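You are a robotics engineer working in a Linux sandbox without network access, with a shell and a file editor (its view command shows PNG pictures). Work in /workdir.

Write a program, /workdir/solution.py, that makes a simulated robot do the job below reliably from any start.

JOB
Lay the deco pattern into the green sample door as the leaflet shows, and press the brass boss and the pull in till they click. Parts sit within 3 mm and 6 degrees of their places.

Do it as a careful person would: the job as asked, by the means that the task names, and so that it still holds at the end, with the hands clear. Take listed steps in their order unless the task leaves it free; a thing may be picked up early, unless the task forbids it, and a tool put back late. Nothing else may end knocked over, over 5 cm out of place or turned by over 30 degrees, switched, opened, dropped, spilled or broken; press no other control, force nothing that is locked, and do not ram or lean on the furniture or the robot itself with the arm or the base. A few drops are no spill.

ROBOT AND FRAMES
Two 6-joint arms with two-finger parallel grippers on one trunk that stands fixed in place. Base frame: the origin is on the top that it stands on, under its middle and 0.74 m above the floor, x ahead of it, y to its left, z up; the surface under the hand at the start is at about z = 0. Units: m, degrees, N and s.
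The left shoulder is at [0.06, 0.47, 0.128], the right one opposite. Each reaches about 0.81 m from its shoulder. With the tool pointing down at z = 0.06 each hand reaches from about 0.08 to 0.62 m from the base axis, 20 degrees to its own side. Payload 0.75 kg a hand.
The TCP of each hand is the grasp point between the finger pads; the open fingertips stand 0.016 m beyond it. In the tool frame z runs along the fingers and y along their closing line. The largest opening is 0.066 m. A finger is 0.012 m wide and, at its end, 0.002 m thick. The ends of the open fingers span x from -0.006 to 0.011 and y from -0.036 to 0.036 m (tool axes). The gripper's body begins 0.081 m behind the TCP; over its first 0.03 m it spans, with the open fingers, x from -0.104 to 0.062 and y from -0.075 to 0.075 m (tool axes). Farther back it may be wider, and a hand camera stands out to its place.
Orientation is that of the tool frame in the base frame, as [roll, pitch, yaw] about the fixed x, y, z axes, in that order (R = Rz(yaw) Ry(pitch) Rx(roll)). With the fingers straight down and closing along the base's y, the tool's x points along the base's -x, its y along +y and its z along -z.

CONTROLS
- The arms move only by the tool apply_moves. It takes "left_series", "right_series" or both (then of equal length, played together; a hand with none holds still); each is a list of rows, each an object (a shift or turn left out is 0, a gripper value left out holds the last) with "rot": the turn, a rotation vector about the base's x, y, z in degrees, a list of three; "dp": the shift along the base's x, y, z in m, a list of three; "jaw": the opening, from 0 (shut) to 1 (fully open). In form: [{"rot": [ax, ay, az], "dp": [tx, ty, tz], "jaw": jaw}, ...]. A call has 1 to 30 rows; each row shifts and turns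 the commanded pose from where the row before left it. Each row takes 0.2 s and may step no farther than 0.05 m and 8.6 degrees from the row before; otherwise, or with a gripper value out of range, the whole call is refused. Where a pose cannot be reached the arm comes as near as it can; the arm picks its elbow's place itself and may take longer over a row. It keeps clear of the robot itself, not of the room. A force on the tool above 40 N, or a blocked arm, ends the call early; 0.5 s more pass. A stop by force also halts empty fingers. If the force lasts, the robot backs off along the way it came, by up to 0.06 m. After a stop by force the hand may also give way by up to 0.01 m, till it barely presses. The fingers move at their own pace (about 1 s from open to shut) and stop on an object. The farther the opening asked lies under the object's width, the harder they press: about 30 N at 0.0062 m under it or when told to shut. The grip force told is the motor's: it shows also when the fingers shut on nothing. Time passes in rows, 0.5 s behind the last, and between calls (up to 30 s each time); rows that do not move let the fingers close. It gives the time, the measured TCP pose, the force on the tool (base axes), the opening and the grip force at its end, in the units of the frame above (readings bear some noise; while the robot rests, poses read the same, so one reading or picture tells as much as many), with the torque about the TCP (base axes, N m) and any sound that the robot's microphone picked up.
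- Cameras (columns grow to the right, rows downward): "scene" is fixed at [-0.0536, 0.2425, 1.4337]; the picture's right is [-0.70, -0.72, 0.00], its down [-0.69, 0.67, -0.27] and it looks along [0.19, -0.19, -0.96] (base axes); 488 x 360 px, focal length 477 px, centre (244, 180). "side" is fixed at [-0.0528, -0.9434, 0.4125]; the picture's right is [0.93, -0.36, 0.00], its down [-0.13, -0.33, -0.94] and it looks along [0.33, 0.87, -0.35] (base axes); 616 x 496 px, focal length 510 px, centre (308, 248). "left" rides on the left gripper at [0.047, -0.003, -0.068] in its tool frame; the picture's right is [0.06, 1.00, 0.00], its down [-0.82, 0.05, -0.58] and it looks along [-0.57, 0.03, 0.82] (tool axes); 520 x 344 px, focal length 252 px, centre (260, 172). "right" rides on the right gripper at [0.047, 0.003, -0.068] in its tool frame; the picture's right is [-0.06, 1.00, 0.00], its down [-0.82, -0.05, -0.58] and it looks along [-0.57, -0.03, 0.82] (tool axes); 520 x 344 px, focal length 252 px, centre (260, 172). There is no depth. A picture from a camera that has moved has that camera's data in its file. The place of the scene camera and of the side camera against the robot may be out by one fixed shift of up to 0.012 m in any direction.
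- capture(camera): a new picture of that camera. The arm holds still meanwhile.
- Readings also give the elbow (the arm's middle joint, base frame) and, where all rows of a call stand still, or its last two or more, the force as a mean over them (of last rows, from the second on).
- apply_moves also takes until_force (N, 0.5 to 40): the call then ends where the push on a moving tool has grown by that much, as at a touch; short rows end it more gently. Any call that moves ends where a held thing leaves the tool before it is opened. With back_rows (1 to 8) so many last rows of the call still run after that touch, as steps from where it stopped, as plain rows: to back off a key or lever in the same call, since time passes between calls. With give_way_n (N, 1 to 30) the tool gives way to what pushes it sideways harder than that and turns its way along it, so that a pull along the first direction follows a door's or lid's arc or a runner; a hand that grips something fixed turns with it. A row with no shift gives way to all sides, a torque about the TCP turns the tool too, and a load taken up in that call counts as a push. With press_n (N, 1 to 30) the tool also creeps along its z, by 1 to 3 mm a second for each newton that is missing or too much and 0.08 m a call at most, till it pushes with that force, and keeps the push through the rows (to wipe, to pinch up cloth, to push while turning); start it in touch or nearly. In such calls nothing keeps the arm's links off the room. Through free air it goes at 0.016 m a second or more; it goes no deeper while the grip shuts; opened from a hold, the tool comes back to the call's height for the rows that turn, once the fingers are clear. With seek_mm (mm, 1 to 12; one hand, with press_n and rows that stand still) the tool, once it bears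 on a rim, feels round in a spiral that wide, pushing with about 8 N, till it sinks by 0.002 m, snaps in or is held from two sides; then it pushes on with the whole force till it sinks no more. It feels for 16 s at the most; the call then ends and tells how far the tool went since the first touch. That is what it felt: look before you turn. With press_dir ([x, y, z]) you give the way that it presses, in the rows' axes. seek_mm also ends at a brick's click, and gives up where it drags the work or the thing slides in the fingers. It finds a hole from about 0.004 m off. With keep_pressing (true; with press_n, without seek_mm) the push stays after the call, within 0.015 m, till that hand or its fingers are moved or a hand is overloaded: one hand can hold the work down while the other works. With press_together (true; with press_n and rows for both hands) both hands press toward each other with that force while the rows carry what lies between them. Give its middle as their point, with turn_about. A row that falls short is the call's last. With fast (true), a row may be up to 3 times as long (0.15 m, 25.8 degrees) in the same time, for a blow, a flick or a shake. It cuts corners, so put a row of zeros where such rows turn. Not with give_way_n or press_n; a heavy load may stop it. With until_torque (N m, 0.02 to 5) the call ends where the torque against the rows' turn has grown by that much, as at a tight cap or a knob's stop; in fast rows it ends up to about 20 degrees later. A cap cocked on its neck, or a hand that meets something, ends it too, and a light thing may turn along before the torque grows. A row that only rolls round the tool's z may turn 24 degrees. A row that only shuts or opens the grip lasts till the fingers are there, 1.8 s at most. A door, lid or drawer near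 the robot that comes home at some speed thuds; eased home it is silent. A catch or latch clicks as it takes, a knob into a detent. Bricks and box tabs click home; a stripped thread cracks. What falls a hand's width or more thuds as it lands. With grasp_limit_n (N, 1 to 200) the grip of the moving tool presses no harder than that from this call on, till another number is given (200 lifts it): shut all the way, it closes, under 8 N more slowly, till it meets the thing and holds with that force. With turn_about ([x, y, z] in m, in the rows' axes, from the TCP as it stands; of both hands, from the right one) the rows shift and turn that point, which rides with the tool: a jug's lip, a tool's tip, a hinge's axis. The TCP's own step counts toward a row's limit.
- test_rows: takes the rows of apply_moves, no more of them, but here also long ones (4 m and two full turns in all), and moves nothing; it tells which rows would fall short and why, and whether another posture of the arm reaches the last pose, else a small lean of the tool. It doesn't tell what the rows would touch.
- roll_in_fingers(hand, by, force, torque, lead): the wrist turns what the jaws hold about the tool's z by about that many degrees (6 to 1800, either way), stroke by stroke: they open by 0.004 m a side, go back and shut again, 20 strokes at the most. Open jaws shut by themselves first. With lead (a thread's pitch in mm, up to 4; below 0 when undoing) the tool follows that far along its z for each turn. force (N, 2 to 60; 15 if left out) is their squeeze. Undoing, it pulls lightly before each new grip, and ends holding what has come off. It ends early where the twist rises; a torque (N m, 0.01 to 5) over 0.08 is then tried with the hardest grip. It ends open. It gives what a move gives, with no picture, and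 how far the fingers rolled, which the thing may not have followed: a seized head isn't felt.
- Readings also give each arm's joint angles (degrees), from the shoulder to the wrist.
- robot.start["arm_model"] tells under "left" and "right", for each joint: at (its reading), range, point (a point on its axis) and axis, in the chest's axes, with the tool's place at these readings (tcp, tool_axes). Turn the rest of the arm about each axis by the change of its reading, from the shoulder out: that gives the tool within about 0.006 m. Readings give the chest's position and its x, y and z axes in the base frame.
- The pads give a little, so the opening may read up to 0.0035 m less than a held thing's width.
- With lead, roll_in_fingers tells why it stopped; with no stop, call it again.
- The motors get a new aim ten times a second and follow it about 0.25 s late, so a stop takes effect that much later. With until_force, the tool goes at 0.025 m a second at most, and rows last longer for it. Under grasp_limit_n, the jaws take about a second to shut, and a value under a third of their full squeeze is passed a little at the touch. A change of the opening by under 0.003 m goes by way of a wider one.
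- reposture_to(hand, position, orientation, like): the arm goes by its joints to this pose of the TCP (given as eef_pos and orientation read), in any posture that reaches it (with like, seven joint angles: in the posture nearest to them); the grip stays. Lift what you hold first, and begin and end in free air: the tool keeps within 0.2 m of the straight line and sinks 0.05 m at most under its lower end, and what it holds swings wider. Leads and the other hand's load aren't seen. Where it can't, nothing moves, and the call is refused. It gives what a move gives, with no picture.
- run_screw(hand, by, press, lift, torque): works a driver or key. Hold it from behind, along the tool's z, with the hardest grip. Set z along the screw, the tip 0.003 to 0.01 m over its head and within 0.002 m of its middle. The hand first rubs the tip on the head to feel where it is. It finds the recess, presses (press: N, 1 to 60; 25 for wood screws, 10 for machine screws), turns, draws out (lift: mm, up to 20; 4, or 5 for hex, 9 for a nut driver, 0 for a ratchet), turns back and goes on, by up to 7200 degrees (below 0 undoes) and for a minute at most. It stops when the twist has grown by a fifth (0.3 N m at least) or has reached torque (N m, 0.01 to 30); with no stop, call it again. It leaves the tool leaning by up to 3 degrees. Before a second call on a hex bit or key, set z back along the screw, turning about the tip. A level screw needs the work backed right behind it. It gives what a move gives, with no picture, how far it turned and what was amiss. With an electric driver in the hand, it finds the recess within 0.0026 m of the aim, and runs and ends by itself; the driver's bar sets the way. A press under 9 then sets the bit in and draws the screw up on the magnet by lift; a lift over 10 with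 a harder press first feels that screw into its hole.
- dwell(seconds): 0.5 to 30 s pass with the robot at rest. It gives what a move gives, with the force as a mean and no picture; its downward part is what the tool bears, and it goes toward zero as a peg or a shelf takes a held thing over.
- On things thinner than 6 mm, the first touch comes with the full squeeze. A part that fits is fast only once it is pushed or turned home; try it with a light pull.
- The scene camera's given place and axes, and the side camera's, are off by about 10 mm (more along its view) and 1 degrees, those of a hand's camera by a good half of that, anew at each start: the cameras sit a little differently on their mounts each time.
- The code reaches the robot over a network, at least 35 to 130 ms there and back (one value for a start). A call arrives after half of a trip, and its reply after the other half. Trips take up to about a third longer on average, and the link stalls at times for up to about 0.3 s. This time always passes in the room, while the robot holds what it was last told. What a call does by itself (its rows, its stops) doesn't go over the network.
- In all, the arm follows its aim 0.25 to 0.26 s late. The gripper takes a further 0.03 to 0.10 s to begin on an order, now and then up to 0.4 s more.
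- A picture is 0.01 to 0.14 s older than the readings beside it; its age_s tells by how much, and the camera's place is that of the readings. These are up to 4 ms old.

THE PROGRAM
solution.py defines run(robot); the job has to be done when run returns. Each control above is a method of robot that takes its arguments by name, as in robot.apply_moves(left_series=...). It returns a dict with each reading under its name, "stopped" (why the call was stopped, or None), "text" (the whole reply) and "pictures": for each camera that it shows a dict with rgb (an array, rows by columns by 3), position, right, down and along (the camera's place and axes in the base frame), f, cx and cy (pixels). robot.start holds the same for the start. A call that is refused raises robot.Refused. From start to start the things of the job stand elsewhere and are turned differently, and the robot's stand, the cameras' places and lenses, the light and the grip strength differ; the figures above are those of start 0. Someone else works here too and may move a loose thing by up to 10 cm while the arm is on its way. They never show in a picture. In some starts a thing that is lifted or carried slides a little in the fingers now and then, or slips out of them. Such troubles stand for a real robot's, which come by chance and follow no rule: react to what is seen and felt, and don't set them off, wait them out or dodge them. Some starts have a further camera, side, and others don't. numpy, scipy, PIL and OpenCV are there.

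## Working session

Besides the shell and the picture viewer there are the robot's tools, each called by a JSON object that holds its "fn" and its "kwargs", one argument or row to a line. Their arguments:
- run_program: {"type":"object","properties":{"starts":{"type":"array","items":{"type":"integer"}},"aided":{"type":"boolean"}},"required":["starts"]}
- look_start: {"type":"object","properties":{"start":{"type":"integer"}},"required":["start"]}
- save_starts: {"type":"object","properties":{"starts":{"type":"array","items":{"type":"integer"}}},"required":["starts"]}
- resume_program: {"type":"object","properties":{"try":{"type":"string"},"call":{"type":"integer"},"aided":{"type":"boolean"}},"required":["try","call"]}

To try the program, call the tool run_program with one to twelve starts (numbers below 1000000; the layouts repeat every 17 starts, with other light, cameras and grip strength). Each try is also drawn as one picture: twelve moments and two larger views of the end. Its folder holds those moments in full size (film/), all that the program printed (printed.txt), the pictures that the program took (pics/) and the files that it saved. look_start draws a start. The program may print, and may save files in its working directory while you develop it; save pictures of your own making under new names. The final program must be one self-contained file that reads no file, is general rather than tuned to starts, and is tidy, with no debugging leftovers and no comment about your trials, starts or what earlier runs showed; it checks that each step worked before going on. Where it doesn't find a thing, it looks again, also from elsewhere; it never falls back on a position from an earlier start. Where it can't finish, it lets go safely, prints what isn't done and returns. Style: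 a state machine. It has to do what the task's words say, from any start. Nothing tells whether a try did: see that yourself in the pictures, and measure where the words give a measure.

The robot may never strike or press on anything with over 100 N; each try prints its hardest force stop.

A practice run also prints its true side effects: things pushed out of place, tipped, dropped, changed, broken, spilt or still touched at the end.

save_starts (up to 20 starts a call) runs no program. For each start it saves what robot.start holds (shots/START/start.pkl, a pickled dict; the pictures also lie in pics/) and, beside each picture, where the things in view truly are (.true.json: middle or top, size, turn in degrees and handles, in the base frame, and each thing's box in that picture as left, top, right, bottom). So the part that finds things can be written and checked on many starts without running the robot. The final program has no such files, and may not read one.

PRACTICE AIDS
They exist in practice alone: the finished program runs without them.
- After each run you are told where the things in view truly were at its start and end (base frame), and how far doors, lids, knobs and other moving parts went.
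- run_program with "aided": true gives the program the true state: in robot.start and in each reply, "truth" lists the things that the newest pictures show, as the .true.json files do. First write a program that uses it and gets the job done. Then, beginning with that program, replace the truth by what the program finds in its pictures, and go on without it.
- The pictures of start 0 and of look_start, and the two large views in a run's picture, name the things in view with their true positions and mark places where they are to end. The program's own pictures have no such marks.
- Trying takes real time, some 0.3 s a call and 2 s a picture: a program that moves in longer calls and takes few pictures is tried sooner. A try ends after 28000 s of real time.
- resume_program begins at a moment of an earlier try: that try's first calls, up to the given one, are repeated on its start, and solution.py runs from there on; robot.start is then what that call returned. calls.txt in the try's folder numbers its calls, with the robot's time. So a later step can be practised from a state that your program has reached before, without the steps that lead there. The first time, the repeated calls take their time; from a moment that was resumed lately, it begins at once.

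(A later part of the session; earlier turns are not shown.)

```bash
cd /workdir; cat src/40_kin.py src/50_hand.py
```

```text
# ----------------------------------------------------------------------- kinematics

class Linkage:
    """The geometry of one arm: waist, shoulder, elbow and a three-joint wrist."""

    def __init__(self, start, side):
        model = start["arm_model"][side]
        points = np.array(model["point"])
        self.shoulder = points[1] + start["chest position"]
        self.upper = norm(points[3] - points[1])
        self.fore = norm(points[5] - points[3])
        self.hand = norm(model["tcp"] - points[5])

    def polar(self, tool):
        """A pose as waist angle, wrist radius and height, roll, and lean (two, after the roll)."""
        x, y, height = tool[:3, 3] - self.hand * tool[:3, 2] - self.shoulder
        waist = np.arctan2(y, x)
        turn = rot_z(-waist) @ tool[:3, :3] @ DOWN
        axis = np.array([turn[2, 1], -turn[2, 0], 0.0])
        lean = unit(axis) * np.arctan2(norm(axis), turn[2, 2])
        return np.array([waist, np.hypot(x, y), height, yaw_of(turn @ rot(-lean)), *lean[:2]])

    def from_polar(self, polar):
        waist, radius, height, roll, sway, lean = polar
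        turn = rot_z(waist + roll) @ rot([sway, lean, 0]) @ DOWN
        wrist = self.shoulder + [radius * np.cos(waist), radius * np.sin(waist), height]
        return pose(turn, wrist + self.hand * turn[:, 2])

    def drawn_in(self, tool, radius=np.inf):
        """The pose with its wrist no farther out than this radius, and within reach."""
        polar = self.polar(tool)
        polar[1] = min(polar[1], radius, np.sqrt((self.upper + self.fore - 6 * MM) ** 2 - polar[2] ** 2))
        return self.from_polar(polar)

    def joints(self, tool):
        """A point on each joint's axis, and these axes."""
        wrist = tool[:3, 3] - self.hand * tool[:3, 2]
        span = wrist - self.shoulder
        reach = norm(span)
        level = unit(np.array([-span[1], span[0], 0.0]))
        cosine = (self.upper ** 2 + reach ** 2 - self.fore ** 2) / (2 * self.upper * reach)
        elbow = self.shoulder + self.upper * rot(-level * np.arccos(min(cosine, 1))) @ unit(span)
        forearm = unit(wrist - elbow)
        pitch = unit(np.cross(forearm, tool[:3, 2]))
        return (np.array([self.shoulder, self.shoulder, elbow, wrist, wrist, wrist]),
                np.array([UP, level, level, forearm, pitch, tool[:3, 2]]))

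    def jacobian(self, tool):
        """The twist of the tool (base axes, about the TCP) for a turn of each joint."""
        points, axes = self.joints(tool)
        return np.vstack([axes.T, np.cross(axes, tool[:3, 3] - points).T])

    def turned(self, tool, angles):
        """The pose after each joint has turned by its angle."""
        points, axes = self.joints(tool)
        for point, axis, angle in zip(points[::-1], axes[::-1], angles[::-1]):
            tool = pose(rot(angle * axis), point) @ shift(*-point) @ tool
        return tool

    def strain(self, tools, easy_reach):
        """How awkward poses are: 0 for easy ones, infinite for those beyond the arm's limits."""
        along = tools[..., :3, 2]
        span = tools[..., :3, 3] - self.hand * along - self.shoulder
        reach, stretched = norm(span), self.upper + self.fore
        outward = unit(span * [1, 1, 0])
        slope = np.arcsin(span[..., 2] / reach) - np.arccos(np.minimum(reach / stretched, 1))
        forearm = np.cos(slope)[..., None] * outward + np.sin(slope)[..., None] * UP
        pitch_axis = unit(np.cross(forearm, along))
        level, closing = np.cross(UP, outward), tools[..., :3, 1]
        bend, swivel = angle_between(forearm, along), angle_between(pitch_axis, level)
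        roll = np.maximum(angle_between(pitch_axis, closing), angle_between(level, closing))
        within = ((reach < stretched - 5 * MM) & (reach > 0.12) & (outward[..., 0] > -0.8)
                  & (bend > 15 * DEG) & (bend < 118 * DEG) & (swivel < 80 * DEG) & (roll < 162 * DEG))
        cost = (np.maximum(reach - easy_reach, 0) / 0.03) ** 2 + (roll / 2.6) ** 4 + swivel ** 2
        return np.where(within, cost, np.inf)

    def loads(self, tool):
        """Roughly the torque of the arm's own weight on each joint, in N m."""
        points, axes = self.joints(tool)
        shoulder, elbow, wrist = points[1:4]
        weights = ((1, 8.0, (shoulder + 2 * elbow) / 3), (2, 6.0, (elbow + wrist) / 2),
                   (5, 7.0, (wrist + tool[:3, 3]) / 2 - 0.01 * tool[:3, 0]))
        torques = np.zeros(6)
        for last, weight, centre in weights:
            torques[:last + 1] -= weight * (np.cross(centre - points, UP) * axes).sum(1)[:last + 1]
        return torques


class Calibration:
    """How an arm's true pose departs from its readings, learnt from views of the door."""

    # joint offsets, give of shoulder and elbow per N m, the camera's seat on the hand
    PRIOR = np.r_[np.array([1.5, 1.2, 1.2, 3.5, 2.5, 3.0, 0.1, 0.1]) * DEG,
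                  spread(0.35, [0.5, 0.5, 0.8])]

    def __init__(self, linkage, mount):
        self.linkage, self.first_mount = linkage, mount
        self.values = np.zeros(len(self.PRIOR))
        self.sightings = []

    def true_tool(self, reading, values=None):
        values = self.values if values is None else values
        offsets = values[:6].copy()
        offsets[1:3] += values[6:8] * self.linkage.loads(reading)[1:3]
        twist = self.linkage.jacobian(reading) @ offsets
        return pose(rot(twist[:3]) @ reading[:3, :3], reading[:3, 3] + twist[3:])

    def reading_for(self, tool):
        reading = tool
        for _ in range(3):
            reading = tool @ inv(self.true_tool(reading)) @ reading
        return reading

    def mount(self, values=None):
        twist = (self.values if values is None else values)[8:]
        return shift(*TIP) @ from_twist(twist) @ shift(*-TIP) @ self.first_mount

    def learn(self, reading, door_in_camera, door):
        """Take in one more sighting; gives the door's pose that suits them all."""
        self.sightings.append((reading, door_in_camera))

        def misses(x):
            rows = []
            for tool, seen in self.sightings:
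                true = self.true_tool(tool, x[3:])
                miss = to_twist(inv(flat_pose(*x[:3])) @ true @ self.mount(x[3:]) @ seen)
                rows.append(np.r_[miss / spread(0.3, [1.5, 1.5, 1]),
                                  (true[:2, 3] - tool[:2, 3]) / (15 * MM)])
            return np.array(rows)

        x = np.r_[door[:2, 3], yaw_of(door), self.values]
        prior = np.diag(np.r_[0, 0, 0, 1 / self.PRIOR])
        for turn in range(4):
            now = misses(x)
            trust = (1 + (now[:, :6] ** 2).mean(1, keepdims=True) * (turn > 0)) ** -0.5
            slopes = [(trust * (misses(x + 1e-5 * axis) - now) / 1e-5).ravel()
                      for axis in np.eye(len(x))]
            x = x - np.linalg.lstsq(np.vstack([np.transpose(slopes), prior]),
                                    np.r_[(trust * now).ravel(), prior @ x], rcond=None)[0]
        self.values = x[3:]
        return flat_pose(*x[:3])


# ---------------------------------------------------------------------------- hands

class Stopped(Exception):
    """A call of the robot ended early."""


def stride(start, end):
    """The turn (base axes) and the shift from one pose to another."""
    return np.r_[rot_vector(end[:3, :3] @ start[:3, :3].T), end[:3, 3] - start[:3, 3]]


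def rows_along(poses):
    strides = [stride(start, end) for start, end in zip(poses, poses[1:])]
    return [{"rot": (step[:3] / DEG).tolist(), "dp": step[3:].tolist()} for step in strides]


def rest(rows):
    return [{"dp": [0.0, 0.0, 0.0]} for _ in range(rows)]


class Hand:
    """One arm with its gripper and camera. Its poses are true ones, in the common frame."""

    def __init__(self, robot, side):
        self.robot, self.side = robot, side
        self.sign = 1 if side == "left" else -1
        self.linkage = Linkage(robot.start, side)
        self.clicked = False
        self.parked = False
        self.held = None  # the pose in the tool frame of the part in the fingers
        self.note(robot.start)
        picture = robot.start["pictures"][side]
        self.given_mount = inv(self.reading) @ camera_pose(picture)
        self.calibration = Calibration(self.linkage, self.find_mount(picture))
        self.base = np.eye(4)  # where this arm's own base frame lies in the common one

    def note(self, reply):
        turn = Rotation.from_euler("xyz", reply[f"{self.side}_orientation"], degrees=True)
        self.reading = pose(turn.as_matrix(), reply[f"{self.side}_eef_pos"])
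        self.opening = reply[f"{self.side}_grip_width"]
        self.fell_short = any("out of reach" in key for key in reply)
        for sound in re.findall("snap|click|pop", str(reply.get("heard"))):
            self.clicked = sound != "pop"

    def find_mount(self, picture):
        """The camera's pose on the tool, from where the fingers show in its picture."""
        given = self.given_mount
        fit = fit_model(View(picture, given), finger_marks(self.opening), np.eye(4),
                        spread(0.6, [5, 4, 7]), pivot=shift(*given[:3, 3]))
        return inv(fit.frame) @ given

    @property
    def tool(self):
        return self.base @ self.calibration.true_tool(self.reading)

    def look(self):
        picture = self.robot.capture(camera=self.side)["pictures"][self.side]
        self.reading = camera_pose(picture) @ inv(self.given_mount)
        tool = self.tool
        view = View(picture, tool @ self.calibration.mount())
        view.mask_fingers(tool, self.opening)
        return view

    def posture(self, waist, radius, height, lean=0, roll=0):
        """A pose from degrees and metres, mirrored for the right arm, leaning as the wrist allows."""
        tools = np.array([self.linkage.from_polar(
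            [self.sign * waist * DEG, radius, height, self.sign * roll * DEG, 0, (lean - less) * DEG])
            for less in range(0, 30, 3)])
        return self.base @ tools[np.isinf(self.linkage.strain(tools, 1)).argmin()]

    def bearing(self, point):
        """The waist angle (as for a posture) and the distance of a point."""
        x, y, _ = point - self.linkage.shoulder
        return self.sign * np.arctan2(y, x) / DEG, np.hypot(x, y)

    def drawn_in(self, tool, radius=np.inf):
        return self.base @ self.linkage.drawn_in(inv(self.base) @ tool, radius)

    def path(self, goals, step=35 * MM):
        """Readings that lead through these poses, swinging about the waist between them."""
        poses = [self.reading]
        for goal in goals:
            start = self.linkage.polar(poses[-1])
            end = self.linkage.polar(self.calibration.reading_for(inv(self.base) @ goal))
            for count in range(1, 200):
                leg = [self.linkage.from_polar(polar) for polar in np.linspace(start, end, count + 1)]
                strides = np.array([stride(a, b) for a, b in zip(leg, leg[1:])])
                if norm(strides[:, :3]).max() < 8.4 * DEG and norm(strides[:, 3:]).max() < step:
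                    break
            poses += leg[1:]
        return poses

    def reaches(self, *goals):
        """Whether the robot itself finds this way clear of its body and within its limits."""
        poses = self.path([self.drawn_in(goal) for goal in goals])
        poses = poses[:1] + poses[:0:-(1 + len(poses) // 30)][::-1]
        reply = self.robot.test_rows(**{f"{self.side}_series": rows_along(poses)})
        return f"{self.side} hand would fall short" not in reply

    def play(self, rows, **options):
        for first in range(0, len(rows), 30):
            reply = self.robot.apply_moves(**{f"{self.side}_series": rows[first:first + 30]}, **options)
            self.note(reply)
            if reply["stopped"]:
                raise Stopped(reply["stopped"])

    def move(self, *goals, opening=None, step=35 * MM):
        rows = rows_along(self.path([self.drawn_in(goal) for goal in goals], step)) + rest(2)
        if opening is not None:
            rows[0]["jaw"] = min(opening / WIDEST, 1.0)
        self.play(rows)

    def turn_joints(self, *stages):
        """Turn the joints through these angles, each set counted from where they are now."""
        poses = [self.reading]
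        for start, end in zip((np.zeros(6), *stages), stages):
            count = 1 + int(abs(end - start).sum() / (3 * DEG))
            poses += [self.linkage.turned(self.reading, angles)
                      for angles in np.linspace(start, end, count + 1)[1:]]
        self.play(rows_along(poses) + rest(2))

    def grip(self, opening):
        self.play([{"jaw": min(opening / WIDEST, 1.0)}])

    def draw_back(self, distance):
        self.move(self.tool @ shift(z=-distance), step=15 * MM)

    def let_go(self, spare):
        self.held = None
        self.grip(self.opening + spare)
```

```bash
cd /workdir; cat src/55_room.py; cat dev/harness.py
```

```text
# ------------------------------------------------------------------------- planning

# The gripper's body with its camera, and the fingers, in the tool frame.
BODY_LOW, BODY_HIGH = np.array([-0.104, -0.075, -0.14]), np.array([0.062, 0.075, -0.081])
CAMERA, SIGHT = np.array([0.06, 0, -0.05]), np.array([-0.57, 0, 0.82])
BODY = np.array([*product(*map(np.linspace, BODY_LOW, BODY_HIGH, (4, 4, 2))), CAMERA])
FINGERS = MM * np.array([(x, side * thick, z) for side in (1, -1) for xs, thick, z in (
    ((-3, 7), 2, 16), ((-7, 9), 6, 6), ((-14, 13), 14, -14)) for x in xs])
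SPARE = 20 * MM  # how much wider than a part the fingers open to take it


def finger_points(openings):
    return FINGERS + np.multiply.outer(openings / 2, np.sign(FINGERS) * [0, 1, 0])


def at_poses(frames, points):
    """The points as they lie at each of many poses."""
    return points @ np.swapaxes(frames[..., :3, :3], -1, -2) + frames[..., None, :3, 3]


def gap_between(tools, openings, others, other_openings):
    """How near the fingers and bodies of two grippers come to each other."""
    def one_way(frames, own_openings, openings):
        x, y, z = np.moveaxis(at_poses(frames, finger_points(own_openings)), -1, 0)
        back, out = TIP[2] - z, abs(y) - openings[..., None] / 2
        fingers = np.max([abs(x - TIP[0]) - 6 * MM - 0.3 * back, -out, out - 2 * MM - 0.4 * back, -back], 0)
        body = at_poses(frames, BODY)
        bodies = np.minimum(norm(body - body.clip(BODY_LOW, BODY_HIGH)), norm(body - CAMERA) - 30 * MM)
        return np.minimum(fingers.min(-1), bodies.min(-1) - 20 * MM)

    relative = np.linalg.inv(others) @ tools
    return np.minimum(one_way(relative, openings, other_openings),
                      one_way(np.linalg.inv(relative), other_openings, openings))


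def crowding(gaps):
    """The cost of passing this close to something."""
    return np.where(gaps > 1 * MM, (np.maximum(12 * MM - gaps, 0) / (6 * MM)) ** 2, np.inf)


def alike(part, others):
    return [other for other in others if other.kind is part.kind and overlap(part, other)]


class Room:
    """What is known of the things on the table."""

    def __init__(self, hands):
        self.shoulders = [hand.linkage.shoulder for hand in hands]
        self.door = self.leaflet = None
        self.seated = {}  # {pocket: its part's pose in the door's frame}
        self.sightings = []
        self.tried = []  # the parts as they lay each time a hand set out for one
        self.refuted = []  # those of them that weren't there

    def tries(self, part):
        return len(alike(part, self.tried))

    def loose(self):
        """The parts believed to lie about, the surest first."""
        def support(part):
            refutations = len(alike(part, self.refuted))
            merit = sum(other.merit for other in alike(part, self.sightings))
            return merit / 6 ** refutations - 0.02 * (refutations > 0)

        believed = [part for part in self.sightings if support(part) > 0 and self.tries(part) < 10]
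        wanted = Counter(pocket.kind for pocket in POCKETS if pocket not in self.seated)
        parts = []
        for part in apart(sorted(believed, key=lambda part: (-support(part), -part.merit))):
            wanted[part.kind] -= 1
            parts += [part] * (wanted[part.kind] >= 0)
        return parts

    def missing(self):
        """The kinds of which fewer parts are known than are still needed."""
        wanted = Counter(pocket.kind for pocket in POCKETS if pocket not in self.seated)
        return list(wanted - Counter(part.kind for part in self.loose()))

    def inlaid(self):
        return [Part(pocket.kind, self.door @ frame) for pocket, frame in self.seated.items()]

    def forget(self, part):
        self.sightings = [other for other in self.sightings if not overlap(part, other)]

    def fixture_gap(self, points):
        """How far points are from the robot's own feet and from the leaflet."""
        z = points[..., 2]
        gaps = [norm(points[..., :2]) - np.where(z < 0.05, 0.055, 0.03)]
        for shoulder in self.shoulders:
            radius = norm(points[..., :2] - shoulder[:2])
            gaps += [np.maximum(radius - wide, z - high)
                     for wide, high in ((0.1, 0.045), (0.07, 0.085), (0.04, 0.15))]
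        if self.leaflet is not None:
            x, y, _ = np.moveaxis(apply(inv(self.leaflet), points), -1, 0)
            gaps.append(np.max([z * np.sin(LEAFLET_LEAN) - x * np.cos(LEAFLET_LEAN),
                                abs(y) - LEAFLET_WIDTH / 2, z - LEAFLET_HEIGHT], axis=0))
        return np.min(gaps, axis=0)

    def gap(self, points, parts=()):
        """How far points are from the fixtures, the door and these parts."""
        door = np.maximum(DOOR_SLAB.distance(apply(inv(self.door), points)), points[..., 2] - DOOR_TOP)
        return np.min([self.fixture_gap(points), door]
                      + [part.kind.gap(apply(inv(part.frame), points)) for part in parts], axis=0)

    def is_table(self, points):
        free = self.fixture_gap(points * [1, 1, 0]) > 0
        return free & (points[..., 0] > -0.1) & (abs(points[..., 1]) < 0.72)

    def is_open_table(self, points):
        return self.is_table(points) & (self.gap(points * [1, 1, 0]) > 0)

    def costs(self, hand, tools, widths, parts, easy_reach):
        """How bad it is for a hand to be at each of these poses, open for a part this wide."""
        costs = hand.linkage.strain(inv(hand.base) @ tools, easy_reach)
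        possible = np.isfinite(costs)
        openings = np.broadcast_to(widths + SPARE, costs.shape)[possible]
        body, fingers = at_poses(tools[possible], BODY), at_poses(tools[possible], finger_points(openings))
        costs[possible] += crowding(np.minimum(
            np.minimum(self.gap(body, parts), body[..., 2]).min(-1) - 8 * MM,
            np.minimum(self.gap(fingers, parts), 3 * fingers[..., 2]).min(-1)))
        return costs


# A way to move a part. `fetch` and `hold` are the tool's poses in the part's frame, before and
# after the fingers shut. The goal is its seat in the pocket, or a place on the table from which
# it is easier to take there, or None if it has to be turned over first.
Plan = namedtuple("Plan", "cost part hand fetch hold width goal pocket relayed")
FETCH_REACH, FINE_REACH = 0.555, 0.525  # up to where the arm is steady enough for either
RELAY_COST = 4.0


def cheapest(plans):
    return min(plans, key=lambda plan: plan.cost)


class Planner:
    """Chooses the part, the hand and the hold."""

    def __init__(self, hands, room):
        self.hands, self.room = hands, room
        self.shunned = []  # (hand, pose of its tool, penalty, how near counts as the same)

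    def shun(self, hand, tool, out_of_reach=False):
        """Note that something didn't work with the tool at this pose."""
        self.shunned.append((hand, tool, 30, 0.08) if out_of_reach else (hand, tool, 3, 0.2))

    def other(self, hand):
        return self.hands[hand is self.hands[0]]

    def others(self, part):
        return [other for other in self.room.loose() if not overlap(part, other)] + self.room.inlaid()

    def costs(self, hand, tools, widths, parts=(), easy_reach=FINE_REACH):
        costs = self.room.costs(hand, tools, widths, parts, easy_reach)
        for shunning, tool, penalty, likeness in self.shunned:
            if shunning is hand:
                costs += penalty * ((abs(tools - tool) * [1, 1, 1, 4]).max((-1, -2)) < likeness)
        return costs

    def viewpoint(self, point, distance, yaw):
        """A hand and a pose, turned by about this yaw, from which its camera looks down on a point."""
        turns, leans = np.array(list(product(range(-90, 91, 15), range(-25, 36, 15)))).T
        tools = np.array([shift(*point) @ turned_by(z=yaw + turn) @ turned_by(y=lean) @ pose(DOWN)
                          @ shift(*-distance * SIGHT) for turn, lean in zip(turns, leans)])
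        costs = np.array([np.minimum(self.costs(hand, tools, WIDEST - SPARE, (), FETCH_REACH), 100)
                          for hand in self.hands]) + (turns / 30) ** 2 + ((leans - 25) / 20) ** 2
        hand, tool = np.unravel_index(costs.argmin(), costs.shape)
        return self.hands[hand], tools[tool]

    def fetches(self, hand, part, grips):
        """For each hold, the best pose to fetch the part in, and its cost."""
        tools = part.frame @ grips.fetches
        costs = self.costs(hand, tools, grips.widths[:, None], self.others(part), FETCH_REACH)
        costs += (SWAYS / (8 * DEG)) ** 2
        costs[tools[..., 2, 2] > -np.cos(55 * DEG)] = np.inf
        return grips.fetches[np.arange(len(costs)), costs.argmin(1)], costs.min(1) + grips.costs

    def seats(self, hand, pocket):
        """The ways in which a part fits a pocket, and their costs in each hold."""
        seats, grips = self.room.door @ pocket.seat @ pocket.kind.symmetries, pocket.kind.grips
        return seats, self.costs(hand, seats[:, None] @ grips.holds, grips.widths)

    def free_places(self, part):
        """Level poses on the table at which a part is clear of everything else."""
        spots = np.array(list(product(np.arange(0.1, 0.56, 0.04), np.arange(-0.48, 0.5, 0.04), [0])))
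        around = spots[:, None] + np.insert(circle(part.kind.radius, 12), 2, 0, axis=1)
        others = self.others(part)
        room = np.minimum(self.room.gap(around, others).min(1), self.room.gap(spots, others) - 15 * MM)
        return np.array([flat_pose(x, y, yaw * DEG) for (x, y, _), yaw
                         in product(spots[room >= min(15 * MM, np.sort(room)[-5])], range(0, 360, 30))])

    def stopovers(self, part, pocket):
        """For each hand and hold: the best place to set a part down, and the cost from there on."""
        frames, grips = self.free_places(part), part.kind.grips
        there = {hand: self.costs(hand, frames[:, None] @ grips.holds, grips.widths, (), FETCH_REACH)
                 for hand in self.hands}
        onward = np.min([(costs + grips.costs + self.seats(hand, pocket)[1].min(0)).min(1)
                         for hand, costs in there.items()], axis=0)
        onward = np.minimum(onward, 50) + RELAY_COST + norm(frames[:, :2, 3] - part.frame[:2, 3])
        totals = {hand: costs + onward[:, None] for hand, costs in there.items()}
        return {hand: (frames[total.argmin(0)], total.min(0)) for hand, total in totals.items()}

    def direct(self, part, pocket):
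        """The best way to take a part and put it into a pocket without letting go."""
        plans, grips = [], part.kind.grips
        for hand in self.hands:
            fetches, fetch_costs = self.fetches(hand, part, grips)
            seats, costs = self.seats(hand, pocket)
            seat, hold = np.unravel_index((costs + fetch_costs).argmin(), costs.shape)
            plans.append(Plan(costs[seat, hold] + fetch_costs[hold], part, hand, fetches[hold],
                              grips.holds[hold], grips.widths[hold], seats[seat], pocket, False))
        return cheapest(plans)

    def relay(self, part, pocket):
        """The best way to set a part down on the table where it can be taken in a better hold."""
        plans, grips = [], part.kind.grips
        for hand, (places, costs) in self.stopovers(part, pocket).items():
            fetches, fetch_costs = self.fetches(hand, part, grips)
            hold = (costs + fetch_costs).argmin()
            plans.append(Plan(costs[hold] + fetch_costs[hold], part, hand, fetches[hold],
                              grips.holds[hold], grips.widths[hold], places[hold], pocket, True))
        return cheapest(plans)

    def meetings(self, giver, kind, hold, width):
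        """Poses in the air at which the other hand can take a held part, and their costs in each hold.

        The two tools point down and toward each other, like the arms of a V."""
        grips = kind.grips
        down, across = (unit(hold[:3, 2] + sign * grips.holds[:, :3, 2]) for sign in (1, -1))
        axes = np.tile(np.eye(4), (len(down), 1, 1))
        axes[:, :3, :3] = np.stack([np.cross(down, across) * -giver.sign, across * -giver.sign, -down], 1)
        frames = np.array([shift(x, 0, z) @ turned_by(y=tip) @ axes for x, z, tip
                           in product((0.22, 0.3), (0.2, 0.27, 0.34), (-15, 0, 15))])
        costs = (self.costs(giver, frames @ hold, width) + 5 * frames[..., 2, 3]
                 + self.costs(self.other(giver), frames @ grips.holds, grips.widths))
        costs[:, grips.holds[:, :3, 2] @ hold[:3, 2] < -0.9] = np.inf
        gaps = gap_between(hold, np.array(width + 6 * MM), grips.holds, grips.widths + SPARE)
        return frames, costs + 2 * crowding(gaps) + grips.costs / 2

    def turn_over(self, part, pocket):
        """The best way to pick up a part that isn't face up, so that the other hand can take it."""
        plans, grips = [], part.kind.odd_grips
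        for hand in self.hands:
            fetches, costs = self.fetches(hand, part, grips)
            for hold in np.argsort(costs)[:12]:
                meeting = self.meetings(hand, part.kind, grips.holds[hold], grips.widths[hold])[1].min()
                plans.append(Plan(costs[hold] + meeting + 2 * RELAY_COST, part, hand, fetches[hold],
                                  grips.holds[hold], grips.widths[hold], None, pocket, True))
        return cheapest(plans)

    def take_over(self, plan):
        """The other hand's plan for taking a held part, with that part at the pose where they meet."""
        kind, taker, grips = plan.part.kind, self.other(plan.hand), plan.part.kind.grips
        frames, costs = self.meetings(plan.hand, kind, inv(plan.hand.held), plan.width)
        places, onward = self.stopovers(plan.part, plan.pocket)[taker]
        meeting, hold = np.unravel_index((costs + onward).argmin(), costs.shape)
        return Plan(costs[meeting, hold] + onward[hold], Part(kind, frames[meeting, hold]), taker,
                    grips.holds[hold], grips.holds[hold], grips.widths[hold], places[hold], plan.pocket, True)

    def put_aside(self, plan):
        """Where to set down a held part, the same way up as it lay."""
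        kind, frame = plan.part.kind, plan.part.frame
        x, y, _ = plan.part.middle
        frames = self.free_places(plan.part) @ shift(-x, -y, -apply(frame, kind.corners)[:, 2].min()) @ frame
        costs = self.costs(plan.hand, frames @ inv(plan.hand.held), plan.width)
        return frames[(np.minimum(costs, 50) + norm(frames[:, :2, 3] - (x, y))).argmin()]

    def best(self, pockets, parts):
        """Share out the parts among these pockets, and plan the easiest move."""
        plans = [[self.direct(part, pocket) for pocket in pockets] for part in parts]
        costs = np.array([[min(plan.cost, 20) + norm(plan.goal[:2, 3] - plan.part.frame[:2, 3])
                           for plan in line] for line in plans])
        tries = [self.room.tries(part) for part in parts]
        part, pocket = min(zip(*linear_sum_assignment(costs)),
                           key=lambda pair: costs[pair] + 2 * max(tries[pair[0]] - 2, 0))
        plan, part, pocket = plans[part][pocket], parts[part], pockets[pocket]
        if plan.cost > RELAY_COST + 4:
            plan = cheapest([plan, self.relay(part, pocket)])
        return plan if np.isfinite(plan.cost) else self.turn_over(part, pocket)


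# ---- dev harness
import pickle, os, time, traceback, io
np.set_printoptions(suppress=True, linewidth=220, precision=2)
def tw(T): return (to_twist(T) / spread(1, 1)).round(2)
START = int(os.getcwd().split('start')[-1]) if 'start' in os.getcwd() else -1
class Logged:
    def __init__(s, robot):
        s.r = robot; s.start = robot.start; s.Refused = robot.Refused; s.log = []; s.out = open('notes.txt', 'w'); s.truth = robot.start.get('truth'); s.state = ''; s.clock = 0; s.npic = 0; s.last = robot.start; s.n0 = 0
    @property
    def n(s): return s.n0 + len(s.log)
    def __getattr__(s, name):
        def call(**kw):
            r = getattr(s.r, name)(**kw)
            s.log.append(dict(name=name, kw=kw, state=s.state, r={k: v for k, v in r.items() if k not in ('pictures', 'text')}))
            if name == 'capture':
                s.truth = r.get('truth'); s.npic += 1
                s.log[-1].update(n=s.npic, pic={k: v for k, v in r['pictures'][kw['camera']].items() if k != 'rgb'})
            elif 'clock' in r: s.clock = r['clock']; s.last = r
            extra = [l for l in r['text'].split('\n') if not l.startswith(('left_', 'right_', 'chest', 'clock', 'left joints', 'right joints', 'stops so far'))]
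            if name == 'test_rows':
                if any('fall short' in k for k in r): s.say('   ?', s.n, r['text'][:30], r['text'][r['text'].find('('):][:110])
                return r
            if name != 'capture' and (extra or r.get('stopped')): s.say('   !', s.n, str(extra)[:200])
            return r
        return call
    def say(s, *a): print(*a, file=s.out, flush=True)
def dumps(obj, R):
    G = globals()
    class P(pickle.Pickler):
        def persistent_id(s, o):
            if o is R: return ('R', 0)
            if isinstance(o, Kind): return ('K', KINDS.index(o))
            if isinstance(o, Pocket): return ('P', o.name)
            if isinstance(o, type) and G.get(o.__name__) is o: return ('C', o.__name__)
    b = io.BytesIO(); P(b, 2).dump(obj); return b.getvalue()
def loads(data, R):
    class U(pickle.Unpickler):
        def persistent_load(s, i): return R if i[0] == 'R' else KINDS[i[1]] if i[0] == 'K' else next(p for p in POCKETS if p.name == i[1]) if i[0] == 'P' else globals()[i[1]]
    return U(io.BytesIO(data)).load()
def wrap_method(cls, name, after):
    f = getattr(cls, name)
    def g(self, *a, **k):
        r = f(self, *a, **k); after(self, r, *a); return r
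    g.__name__ = name; setattr(cls, name, g)
def true_of(R, kind, frame):
    c = kind.middle_at(frame)
    m = sorted([t for t in R.truth or [] if t['name'] == kind.name], key=lambda t: norm(t['centre'][:2] - c[:2]))
    return (np.array(m[0]['centre']) * 1000, m[0]['yaw'], m[0].get('tilt')) if m else None
def brief(p): return (p.kind.name.split()[-2], *(p.kind.middle_at(p.frame) / MM).round().astype(int).tolist(), 'tilt %.0f' % (np.arccos(p.frame[2, 2].clip(-1, 1)) / DEG), round(float(p.merit), 2))
def extras(job, R): pass
def run(robot):
    global fit_model, fit_closely, print, see_loose, looks_seated
    R = Logged(robot); fits = []; fm = fit_model; pr = print; snaps = {}
    def logged_print(*a, **k):
        if 'file' in k: return pr(*a, **k)
        R.say('>>', *a)
        if a[0].startswith(('Not done', 'The pattern')): pr(*a)
    print = logged_print
    def logged_fit(*a, **k):
        f = fm(*a, **k); fits.append(f); del fits[:-20]; return f
    fit_model = logged_fit
    fc = fit_closely; close = []
    def logged_close(*a, **k):
        f = fc(*a, **k); close[:] = [f]; return f
    fit_closely = logged_close
    if robot.start.get('clock', 0) > 0 or 'arm_model' not in robot.start:
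        name, call, *state = open('/workdir/dev/resume.txt').read().split()
        old = pickle.load(open(f'/workdir/runs/{name}/snaps.pkl', 'rb')); R.n0 = int(call)
        first, data = [(s, d) for (n, s), d in old.items() if n == int(call) and s in (state or [s])][0]
        job = Job.__new__(Job); job.__dict__.update(loads(data, R)); job.robot = R; job.find_door = lambda: getattr(job, first)
    else: job = Job(R)
    def on_look(h, v):
        p = job.plan
        R.log[-1].update(frame=v.frame, tool=h.tool, opening=h.opening, held=h.held, door=job.door, roomdoor=job.room.door, seated={q.name: f for q, f in job.room.seated.items()},
                         plan=p and dict(kind=p.part.kind.name, frame=p.part.frame, hold=p.hold, fetch=p.fetch, goal=p.goal, pocket=p.pocket and p.pocket.name))
    wrap_method(Hand, 'look', on_look)
    def on_both(j, frame, *a):
        k = j.plan.part.kind; h = j.plan.hand
        a, off, drop, lever = j.correction(frame); rel = inv(j.seat) @ turned_like(k, frame, j.seat); t = true_of(R, k, frame)
        R.say('  p%d' % R.npic, 'rel', tw(rel), 'off %.2f drop %.1f top %.1f' % (off / MM, drop * lever / MM, misfit(k, frame, j.seat)[1] / MM), 'held', tw(j.plan.hold @ h.held).round(1), 'q', [round(f.quality, 2) for f in (fits[-3 - len(k.slides)], close[0], fits[-1])], fits[-1].count, 'tz', t and t[0][2])
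    wrap_method(Job, 'see_both', on_both)
    wrap_method(Job, 'rub', lambda j, r, *a: R.say('  wiggled'))
    wrap_method(Job, 'shut', lambda j, r, *a: R.say('  shut', r, '%.1f' % (j.plan.hand.opening / MM)))
    sl = see_loose; ls = looks_seated
    def logged_loose(view, part, **k):
        f = sl(view, part, **k)
        R.say('  p%d' % R.npic, 'loose q %.2f n %d' % (f.quality, f.count), 'tool-aim', tw(inv(f.frame @ job.plan.fetch) @ job.plan.hand.tool).round(1), brief(Part(part.kind, f.frame))[1:5], *([true_of(R, part.kind, f.frame)] if k.get('doubt') == 3 else [])); return f
    see_loose = logged_loose
    def logged_seated(view, kind, seat):
        r = ls(view, kind, seat); f = close[0]; R.say('  p%d' % R.npic, 'inspect', kind.name, r, '%.2f' % f.quality, f.count, np.array(misfit(kind, f.frame, seat)) / MM); return r
    looks_seated = logged_seated
    def on_check(j, r):
        k = j.plan.part.kind; f = close[0]
        R.say('  p%d' % R.npic, 'after', tw(inv(j.seat) @ turned_like(k, f.frame, j.seat)), np.array(misfit(k, f.frame, j.seat)) / MM, round(f.quality, 2), 'clicked', j.plan.hand.clicked, true_of(R, k, f.frame))
    wrap_method(Job, 'check', on_check)
    def on_survey(j, r):
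        R.say('  door', j.room.door[:2, 3] / MM, yaw_of(j.room.door) / DEG, 'leaflet', None if j.room.leaflet is None else (j.room.leaflet[:2, 3] / MM, round(yaw_of(j.room.leaflet) / DEG)), [len(h.calibration.sightings) for h in j.hands], [tw(h.base) for h in j.hands])
        R.say('  loose', [brief(p) for p in j.room.loose()])
    wrap_method(Job, 'survey', on_survey)
    def on_choose(j, r):
        p = j.plan
        if r.__name__ in ('approach', 'look_around'):
            R.say('=====', p.hand.side, p.part.kind.name, '->', p.pocket.name, 'cost %.1f' % p.cost, 'at', brief(p.part)[1:], 'lean %.0f' % (tilt_of(p.hold) / DEG * np.sign(p.hold[2, 0])), 'sway %.0f' % (norm(rot_vector((inv(p.fetch) @ p.hold)[:3, :3])) / DEG),
                  'TURN' if p.goal is None else ('RELAY' if p.relayed else ''), 'polar', p.hand.linkage.polar((p.part.frame if p.goal is None else p.goal) @ p.hold)[:4])
    wrap_method(Job, 'choose', on_choose)
    def on_around(j, r):
        k = j.plan.part.kind; R.truth = list({tuple(t['centre']): t for l in R.log[-12:] for t in l['r'].get('truth') or []}.values())
        R.say('  p%d' % R.npic, 'TRUTH', [(t['centre'], t.get('tilt')) for t in R.truth or [] if t['name'] == k.name and norm(t['centre'][:2] - j.plan.part.frame[:2, 3]) < .2], 'KNOWN', [brief(p)[1:] for p in j.room.loose() if p.kind is k])
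    wrap_method(Job, 'look_around', on_around)
    def on_offer(j, r):
        if r.__name__ == 'take':
            R.say('  offered cost %.1f' % j.plan.cost, 'q %.2f' % close[0].quality, brief(j.plan.part), 'tools apart %.0f' % (angle_between(j.giving.hand.tool[:3, 2], j.fetch[:3, 2]) / DEG), 'gap %.1f' % (gap_between(j.giving.hand.tool, np.array(j.giving.width), j.fetch, np.array(j.plan.width + SPARE)) / MM), 'held', tw(j.giving.hold @ j.giving.hand.held).round(1))
    wrap_method(Job, 'offer', on_offer)
    extras(job, R)
    def save(): pickle.dump(R.log, open('log.pkl', 'wb')); pickle.dump(snaps, open('snaps.pkl', 'wb'))
    for name in STATES:
        def make(f, name):
            def g(self):
                R.state = name; R.say('[%s] call %d t=%.0f cpu=%.0f' % (name, R.n, R.clock, time.process_time()))
                snaps[R.n, name] = dumps({k: v for k, v in self.__dict__.items() if k not in ('robot', 'door_guesses', 'find_door')}, R)
                if name == 'choose': save()
                return f(self)
            g.__name__ = name; return g
        setattr(Job, name, make(getattr(Job, name), name))
    try: job.run()
    except Exception: R.say(traceback.format_exc()); raise
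    finally: save()
STATES = 'find_door calibrate survey choose approach look_around grasp carry offer take insert press release check put_back set_down recover follow_door inspect finish'.split()
```

```bash
cd /workdir; sed -n 1,330p src/60_job.py
```

```text
# -------------------------------------------------------------------------- the job

# Postures: waist angle, wrist radius and height, lean, roll.
PARKED = (25, 0.22, 0.33)
SURVEY = ([(waist, 0.28, 0.24, 35) for waist in (25, -2, -29, -56, -83, -110)]
          + [(-95, 0.3, 0.33, 15)] + [(waist, 0.36, 0.33, 15) for waist in (-78, -56, -34, -12, 10)])
TRAVEL_HEIGHT = 75 * MM  # of the fingertips
STAND_OFF = shift(10 * MM, 0, -80 * MM)  # from where a part is looked at before it is taken
PATIENCE = 25  # troubles after which the job is given up
ENTRY = 3 * MM  # how far above its seat a part is as it enters the pocket
HOVER = 9 * MM  # how far above that it waits while it is aimed
EMPTY = 1.2 * MM  # fingers that shut farther than this hold nothing

# Joint angles from the waist to the tool. Each joint stops short of its command by its friction,
# so for fine moves all of them back off first and arrive from the same side.
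SHOULDER = np.array([0, 1.0, 0, 0, 0, 0])  # lowers the hand
BACK_OFF = np.array([0.6, -2.5, -1.0, 1.0, 1.0, 1.5]) * DEG
LAG = np.array([0.2, 0, -0.2, 0, 0.25, 0.2]) * DEG
LIFT = -5 * DEG * SHOULDER
WIGGLE = np.array([0.5, 0, 0.35, 0, 0.7, 1.0]) * DEG


def door_views(waist, distance):
    """Postures for seeing a door at this bearing, as unlike each other as may be."""
    far = min(distance, 0.53)
    return [(waist + 3, far - 0.1, 0.2, 15), (waist - 12, far - 0.07, 0.2, 0, -60),
            (waist + 8, far, 0.17, 0, -140), (waist + 3, far - 0.02, 0.16, 0, 100),
            (waist + 15, 0.26, 0.35, 15), (waist - 8, 0.26, 0.35, 15), (waist - 25, 0.26, 0.35, 15)]


def locate_door(view, near, seated):
    """The door's pose from a view that is known only roughly, or None."""
    yaws = yaw_of(near) + np.arange(-12, 13, 2) * DEG
    guess = guess_door(view, near[:2, 3] - 0.3, near[:2, 3] + 0.3, yaws)
    if guess is None:
        return None
    fit = fit_model(view, door_marks(apply(inv(guess), view.eye), seated), guess,
                    spread([2.5, 2.5, 2], [8, 8, 12]))
    return fit.frame if fit.quality > 0.72 and fit.count > 200 else None


def turned_like(kind, frame, wanted):
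    """Of the poses in which a part looks the same, the one nearest to `wanted`."""
    turn = yaw_of(inv(frame) @ wanted)
    if kind.turns:
        turn = round(turn * kind.turns / (2 * np.pi)) * 2 * np.pi / kind.turns
    return frame @ flat_pose(0, 0, turn)


def misfit(kind, frame, seat):
    """How far the worst corner of a part lies beside its seat, and above it."""
    corners = np.insert(kind.outline, 2, 0, axis=1)
    offsets = apply(inv(seat) @ turned_like(kind, frame, seat), corners) - corners
    return norm(offsets[:, :2]).max(), offsets[:, 2].max()


def is_seated(kind, frame, seat):
    beside, above = misfit(kind, frame, seat)
    return beside < 3.5 * MM and above < 2.4 * MM


def looks_seated(view, kind, seat):
    """Whether a view from afar leaves no doubt that a part lies in its seat."""
    fit = fit_closely(view, kind, seat, spread(1.5, [1.5, 1.5, 0.5]))
    beside, above = misfit(kind, fit.frame, seat)
    return fit.quality > 0.55 and fit.count > 40 and beside < 2 * MM and above < 3 * MM


def see_loose(view, part, doubt=1):
    """Fit a part that is about to be taken."""
    sigma = spread([0.5, 0.5, 1.5], 2) if lies_ready(part.frame) else doubt * spread(1.5, 2.2)
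    fit = fit_closely(view, part.kind, part.frame, sigma, shift(*part.middle))
    return fit._replace(frame=turned_like(part.kind, fit.frame, part.frame))


def identify(view, *guesses):
    """The pose of a part that is seen from near by, whichever way its face is turned; or None."""
    kind = guesses[0].kind
    fit = max((see_loose(view, guess, doubt=3) for guess in guesses), key=evidence)
    over = see_loose(view, Part(kind, fit.frame @ kind.flip), doubt=2)
    if evidence(over) > evidence(fit) + 4:
        fit = over
    return fit.frame if fit.quality > 0.55 else None


def displacement(points, before, after):
    return norm(apply(after, points) - apply(before, points)).max()


class Job:
    """The state machine. Each state is a method that returns the next one."""

    def __init__(self, robot):
        self.robot = robot
        self.hands = [Hand(robot, side) for side in ("left", "right")]
        self.room = Room(self.hands)
        self.planner = Planner(self.hands, self.room)
        self.door_guesses = self.guess_doors()
        self.plan = None
        self.giving = None  # while a part changes hands, the plan of the hand that has it
        self.door = None  # the door as the working hand has last seen it
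        self.doubted = []  # pockets that need a closer look
        self.counts = Counter()

    def run(self):
        state = self.find_door
        while state:
            try:
                state = state()
            except (Stopped, self.robot.Refused) as trouble:
                print(f"Trouble: {trouble}")
                state = self.recover if self.again("troubles", PATIENCE + 10) else None
        empty = [pocket.name for pocket in POCKETS if pocket not in self.room.seated]
        print("Not done: " + ", ".join(empty) if empty else "The pattern is complete.")

    def again(self, what, limit):
        """Count one more attempt at something, and tell whether it is within the limit."""
        self.counts[what] += 1
        return self.counts[what] <= limit

    # ---- moving about

    def park(self, but=None):
        for hand in self.hands:
            if hand is not but and not hand.parked:
                self.travel(hand, hand.posture(*PARKED), WIDEST)
                hand.parked = True

    def routes(self, hand, goal):
        """Ways to a pose, over the parts and round the pole and the leaflet, the safest first."""
        def raised(tool, height, radius=np.inf):
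            return hand.drawn_in(shift(z=max(height - apply(tool, TIP)[2], 0)) @ tool, radius)

        def risk(route):
            tools = np.array([hand.calibration.true_tool(reading) for reading in hand.path(route)])
            points = at_poses(hand.base @ tools, np.vstack([BODY, load]))
            nearness = np.maximum(25 * MM - self.room.fixture_gap(points).min(1), 0) / (5 * MM)
            return (nearness ** 2).sum() + 5 * np.isinf(hand.linkage.strain(tools, 1)).sum()

        swing = WIDEST / 2 if hand.held is None else self.plan.part.kind.radius + 15 * MM
        load = np.insert(circle(swing, 8), 2, 0, axis=1) + TIP
        start, end = raised(hand.tool, TRAVEL_HEIGHT), raised(goal, TRAVEL_HEIGHT)
        routes = [[start, raised(start, height, radius), raised(end, height, radius), end, goal]
                  for height, radius in product((TRAVEL_HEIGHT, 2 * TRAVEL_HEIGHT), (np.inf, 0.42, 0.32))]
        risks = [risk(route) + 3 * detour for detour, route in enumerate(routes)]
        return [routes[index] for index in np.argsort(risks) if risks[index] < min(risks) + 50]

    def travel(self, hand, goal, opening=None):
        hand.parked = False
        if apply(hand.tool, TIP)[2] < TRAVEL_HEIGHT - 15 * MM:
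            hand.move(shift(z=TRAVEL_HEIGHT - apply(hand.tool, TIP)[2]) @ hand.tool, step=20 * MM)
        routes = self.routes(hand, goal)
        hand.move(*next((route for route in routes if hand.reaches(*route)), routes[0]), opening=opening)

    def can_reach(self, hand, tool, by_way_of):
        """Whether the arm gets to this pose; if it doesn't, the pose isn't planned again."""
        if any(hand.reaches(*route, tool @ shift(z=4 * MM)) for route in self.routes(hand, by_way_of)[:2]):
            return True
        self.planner.shun(hand, tool, out_of_reach=True)
        return False

    def look_from(self, hand, tool):
        self.park(but=hand)
        self.travel(hand, tool, WIDEST if hand.held is None else None)
        return hand.look()

    # ---- seeing

    def guess_doors(self):
        """Rough places of the door: from the fixed cameras, and then from the hands'."""
        def views():
            for camera in ("scene", "side"):
                if camera in self.robot.start["pictures"]:
                    picture = self.robot.capture(camera=camera)["pictures"][camera]
                    yield View(picture, camera_pose(picture))
            for hand, waist in product(self.hands, (-45, -70)):
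                yield self.look_from(hand, hand.posture(waist, 0.3, 0.35, 15))

        for view in views():
            door = guess_door(view, (0.05, -0.4), (0.6, 0.4), np.arange(-30, 31, 3) * DEG)
            if door is not None:
                yield door

    def overlook(self, hand):
        """A view of the whole door from above, and the door's pose in it or None."""
        room = self.room
        view = self.look_from(hand, hand.posture(*door_views(*hand.bearing(room.door[:3, 3]))[0]))
        return view, locate_door(view, room.door, room.seated)

    def see_door(self, view, doubt=1):
        """Bring the door's pose up to date from a close view; tells whether it was seen."""
        marks = door_marks(apply(inv(self.door), view.eye), self.room.seated)
        fit = fit_model(view, marks, self.door, doubt * spread(0.7, 2.5), shift(*self.plan.hand.tool[:3, 3]))
        if fit.quality > 0.5:
            self.door = fit.frame
        return fit.quality > 0.5

    def see_held(self, view, doubt=1):
        """Bring the held part's pose up to date, allowing for its having slid in the fingers."""
        kind, hand = self.plan.part.kind, self.plan.hand
        guess, pivot = hand.tool @ hand.held, hand.tool @ shift(*TIP)
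        fit = fit_part(view, kind, guess, spread([0.4, 0.7, 0.4], [0.5, 0.5, 0.7]), pivot)
        slid = fit_closely(view, kind, guess, spread([0.5, 6, 4], [5, 1, 4]), pivot)
        if slid.quality > fit.quality + 0.04 / doubt ** 2:
            fit = slid
        if fit.quality > 0.45:
            hand.held = inv(hand.tool) @ fit.frame
        return fit.quality > 0.45

    def see_both(self, doubt=1):
        """The held part's pose, with the door's brought up to date."""
        hand = self.plan.hand
        view = hand.look()
        if hand.opening < EMPTY or not self.see_held(view, doubt):
            raise Stopped("the part isn't where it was in the fingers")
        frame = hand.tool @ hand.held
        if not self.see_door(view.without(self.plan.part.kind, frame), doubt):
            raise Stopped("the door isn't where it was")
        return frame

    def part_is_at(self, frame):
        self.plan = self.plan._replace(part=Part(self.plan.part.kind, frame))

    @property
    def fetch(self):
        return self.plan.part.frame @ self.plan.fetch

    @property
    def seat(self):
        return self.door @ inv(self.room.door) @ self.plan.goal

    # ---- fine moves

    def straddle(self):
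        """Bring the open fingers round the part; tells whether it lies well between them."""
        hand = self.plan.hand
        for back in (30, 5, 0, 0, 0, 40, 20, 5, 0, 0, 0):
            hand.move(self.fetch @ shift(z=-back * MM), opening=self.plan.width + SPARE, step=20 * MM)
            fit = see_loose(hand.look(), self.plan.part)
            if fit.quality < 0.55 or hand.fell_short:
                break
            self.part_is_at(fit.frame)
            off = (apply(hand.tool, TIP) - apply(self.fetch, TIP)) @ fit.frame[:3, :3]
            if norm(off[:2]) < 4 * MM and abs(off[2]) < 2.3 * MM:
                return True
        self.planner.shun(hand, self.fetch)
        hand.draw_back(70 * MM)
        return False

    def shut(self):
        """Shut the fingers; tells whether they hold something as thick as the part."""
        plan, hand = self.plan, self.plan.hand
        slack = to_twist(inv(self.fetch) @ hand.tool) * [0, 1, 0, 1, 0, 1]
        hand.grip(0)
        if not 0.3 * plan.width < hand.opening < plan.width + 4 * MM:
            self.planner.shun(hand, self.fetch)
            hand.grip(max(hand.opening, plan.width) + SPARE)
            hand.draw_back(70 * MM)
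            return False
        hand.held, hand.clicked = inv(plan.hold @ from_twist(slack)), False
        return True

    def correction(self, frame):
        """For a held part: the joint angles that bring it to the pocket's mouth, how far off it
        would be if the shoulder alone lowered it, that angle, and the shoulder's lever."""
        hand, kind = self.plan.hand, self.plan.part.kind
        mouth = turned_like(kind, self.seat, frame) @ shift(z=ENTRY)
        tool = inv(hand.base) @ hand.tool
        slopes = np.transpose([
            to_twist(inv(tool @ hand.held) @ hand.linkage.turned(tool, 1e-4 * axis) @ hand.held) / 1e-4
            for axis in np.eye(6)])
        wanted = to_twist(inv(frame) @ mouth)
        weights = 1 / np.r_[1 * DEG, 1 * DEG, 0.2 * MM / kind.radius, 0.2 * MM, 0.2 * MM, 0.2 * MM]
        angles = np.linalg.lstsq(np.vstack([weights[:, None] * slopes, np.diag(1 - SHOULDER) / (2 * DEG)]),
                                 np.r_[weights * wanted, np.zeros(6)], rcond=None)[0]
        drop = wanted[5] / slopes[5, 1]
        left = wanted - drop * slopes[:, 1]
        return angles, norm(left[3:5]) + abs(left[2]) * kind.radius, drop, -slopes[5, 1]

    def creep(self, angles):
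        """Turn the joints by these angles, lifting first and arriving from the usual side."""
        self.plan.hand.turn_joints(SHOULDER * (min(angles[1], 0) + BACK_OFF[1]), angles + BACK_OFF,
                                   angles + BACK_OFF, angles + BACK_OFF / 3, angles)

    def aim(self, frame):
        """Bring a held part to hover over its pocket; gives the joint angles that lower it in, or None."""
        for done in range(12):
            angles, off, drop, lever = self.correction(frame)
            high = drop * lever > HOVER + 6 * MM
            if high and done > 1:  # something is in the way
                break
            if done and not high and drop * lever > 3 * MM and off < min(0.5 + 0.3 * done, 2.3) * MM:
                return SHOULDER * (drop + (ENTRY + 3 * MM) / lever)
            self.creep((1 if high or off > 3 * MM else 0.6) * (angles - SHOULDER * HOVER / lever))
            frame = self.see_both()
        return None

    def rub(self, angles):
        """Slide the part on the pocket's rim by these joint angles, and wiggle it there."""
        turns = np.linspace(0, 2.5, 21)[:, None] * 2 * np.pi * [1, 0, 1, 0, 1, 1.6]
        sizes = WIGGLE * np.interp(range(21), (0, 6, 12, 20), (0.4, 1, 1, 0.4))[:, None]
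        circling = sizes * np.sin(turns + np.pi / 2 * np.array([0, 0, 1, 0, 1, 0]))
        self.plan.hand.turn_joints(*(angles + LAG + circling), angles + LAG)

    def is_home(self, frame):
        kind = self.plan.part.kind
        return kind.clicks and self.plan.hand.clicked or is_seated(kind, frame, self.seat)

    # ---- states: getting to know the room

    def find_door(self):
        self.park()
        self.room.door = next(self.door_guesses, None)
        if self.room.door is None:
            print("The door wasn't found.")
            return self.finish
        return self.calibrate

    def calibrate(self):
        """Learn each arm's errors from views of the door, and agree on where the door is."""
        doors = []
        for hand in self.hands:
            door = self.room.door
            hand.calibration.sightings.clear()
            for posture in door_views(*hand.bearing(door[:3, 3])):
                view = self.look_from(hand, hand.posture(*posture))
                seen = locate_door(view, door, {})
                if seen is not None:
                    door = hand.calibration.learn(hand.reading, inv(view.frame) @ seen, door)
```

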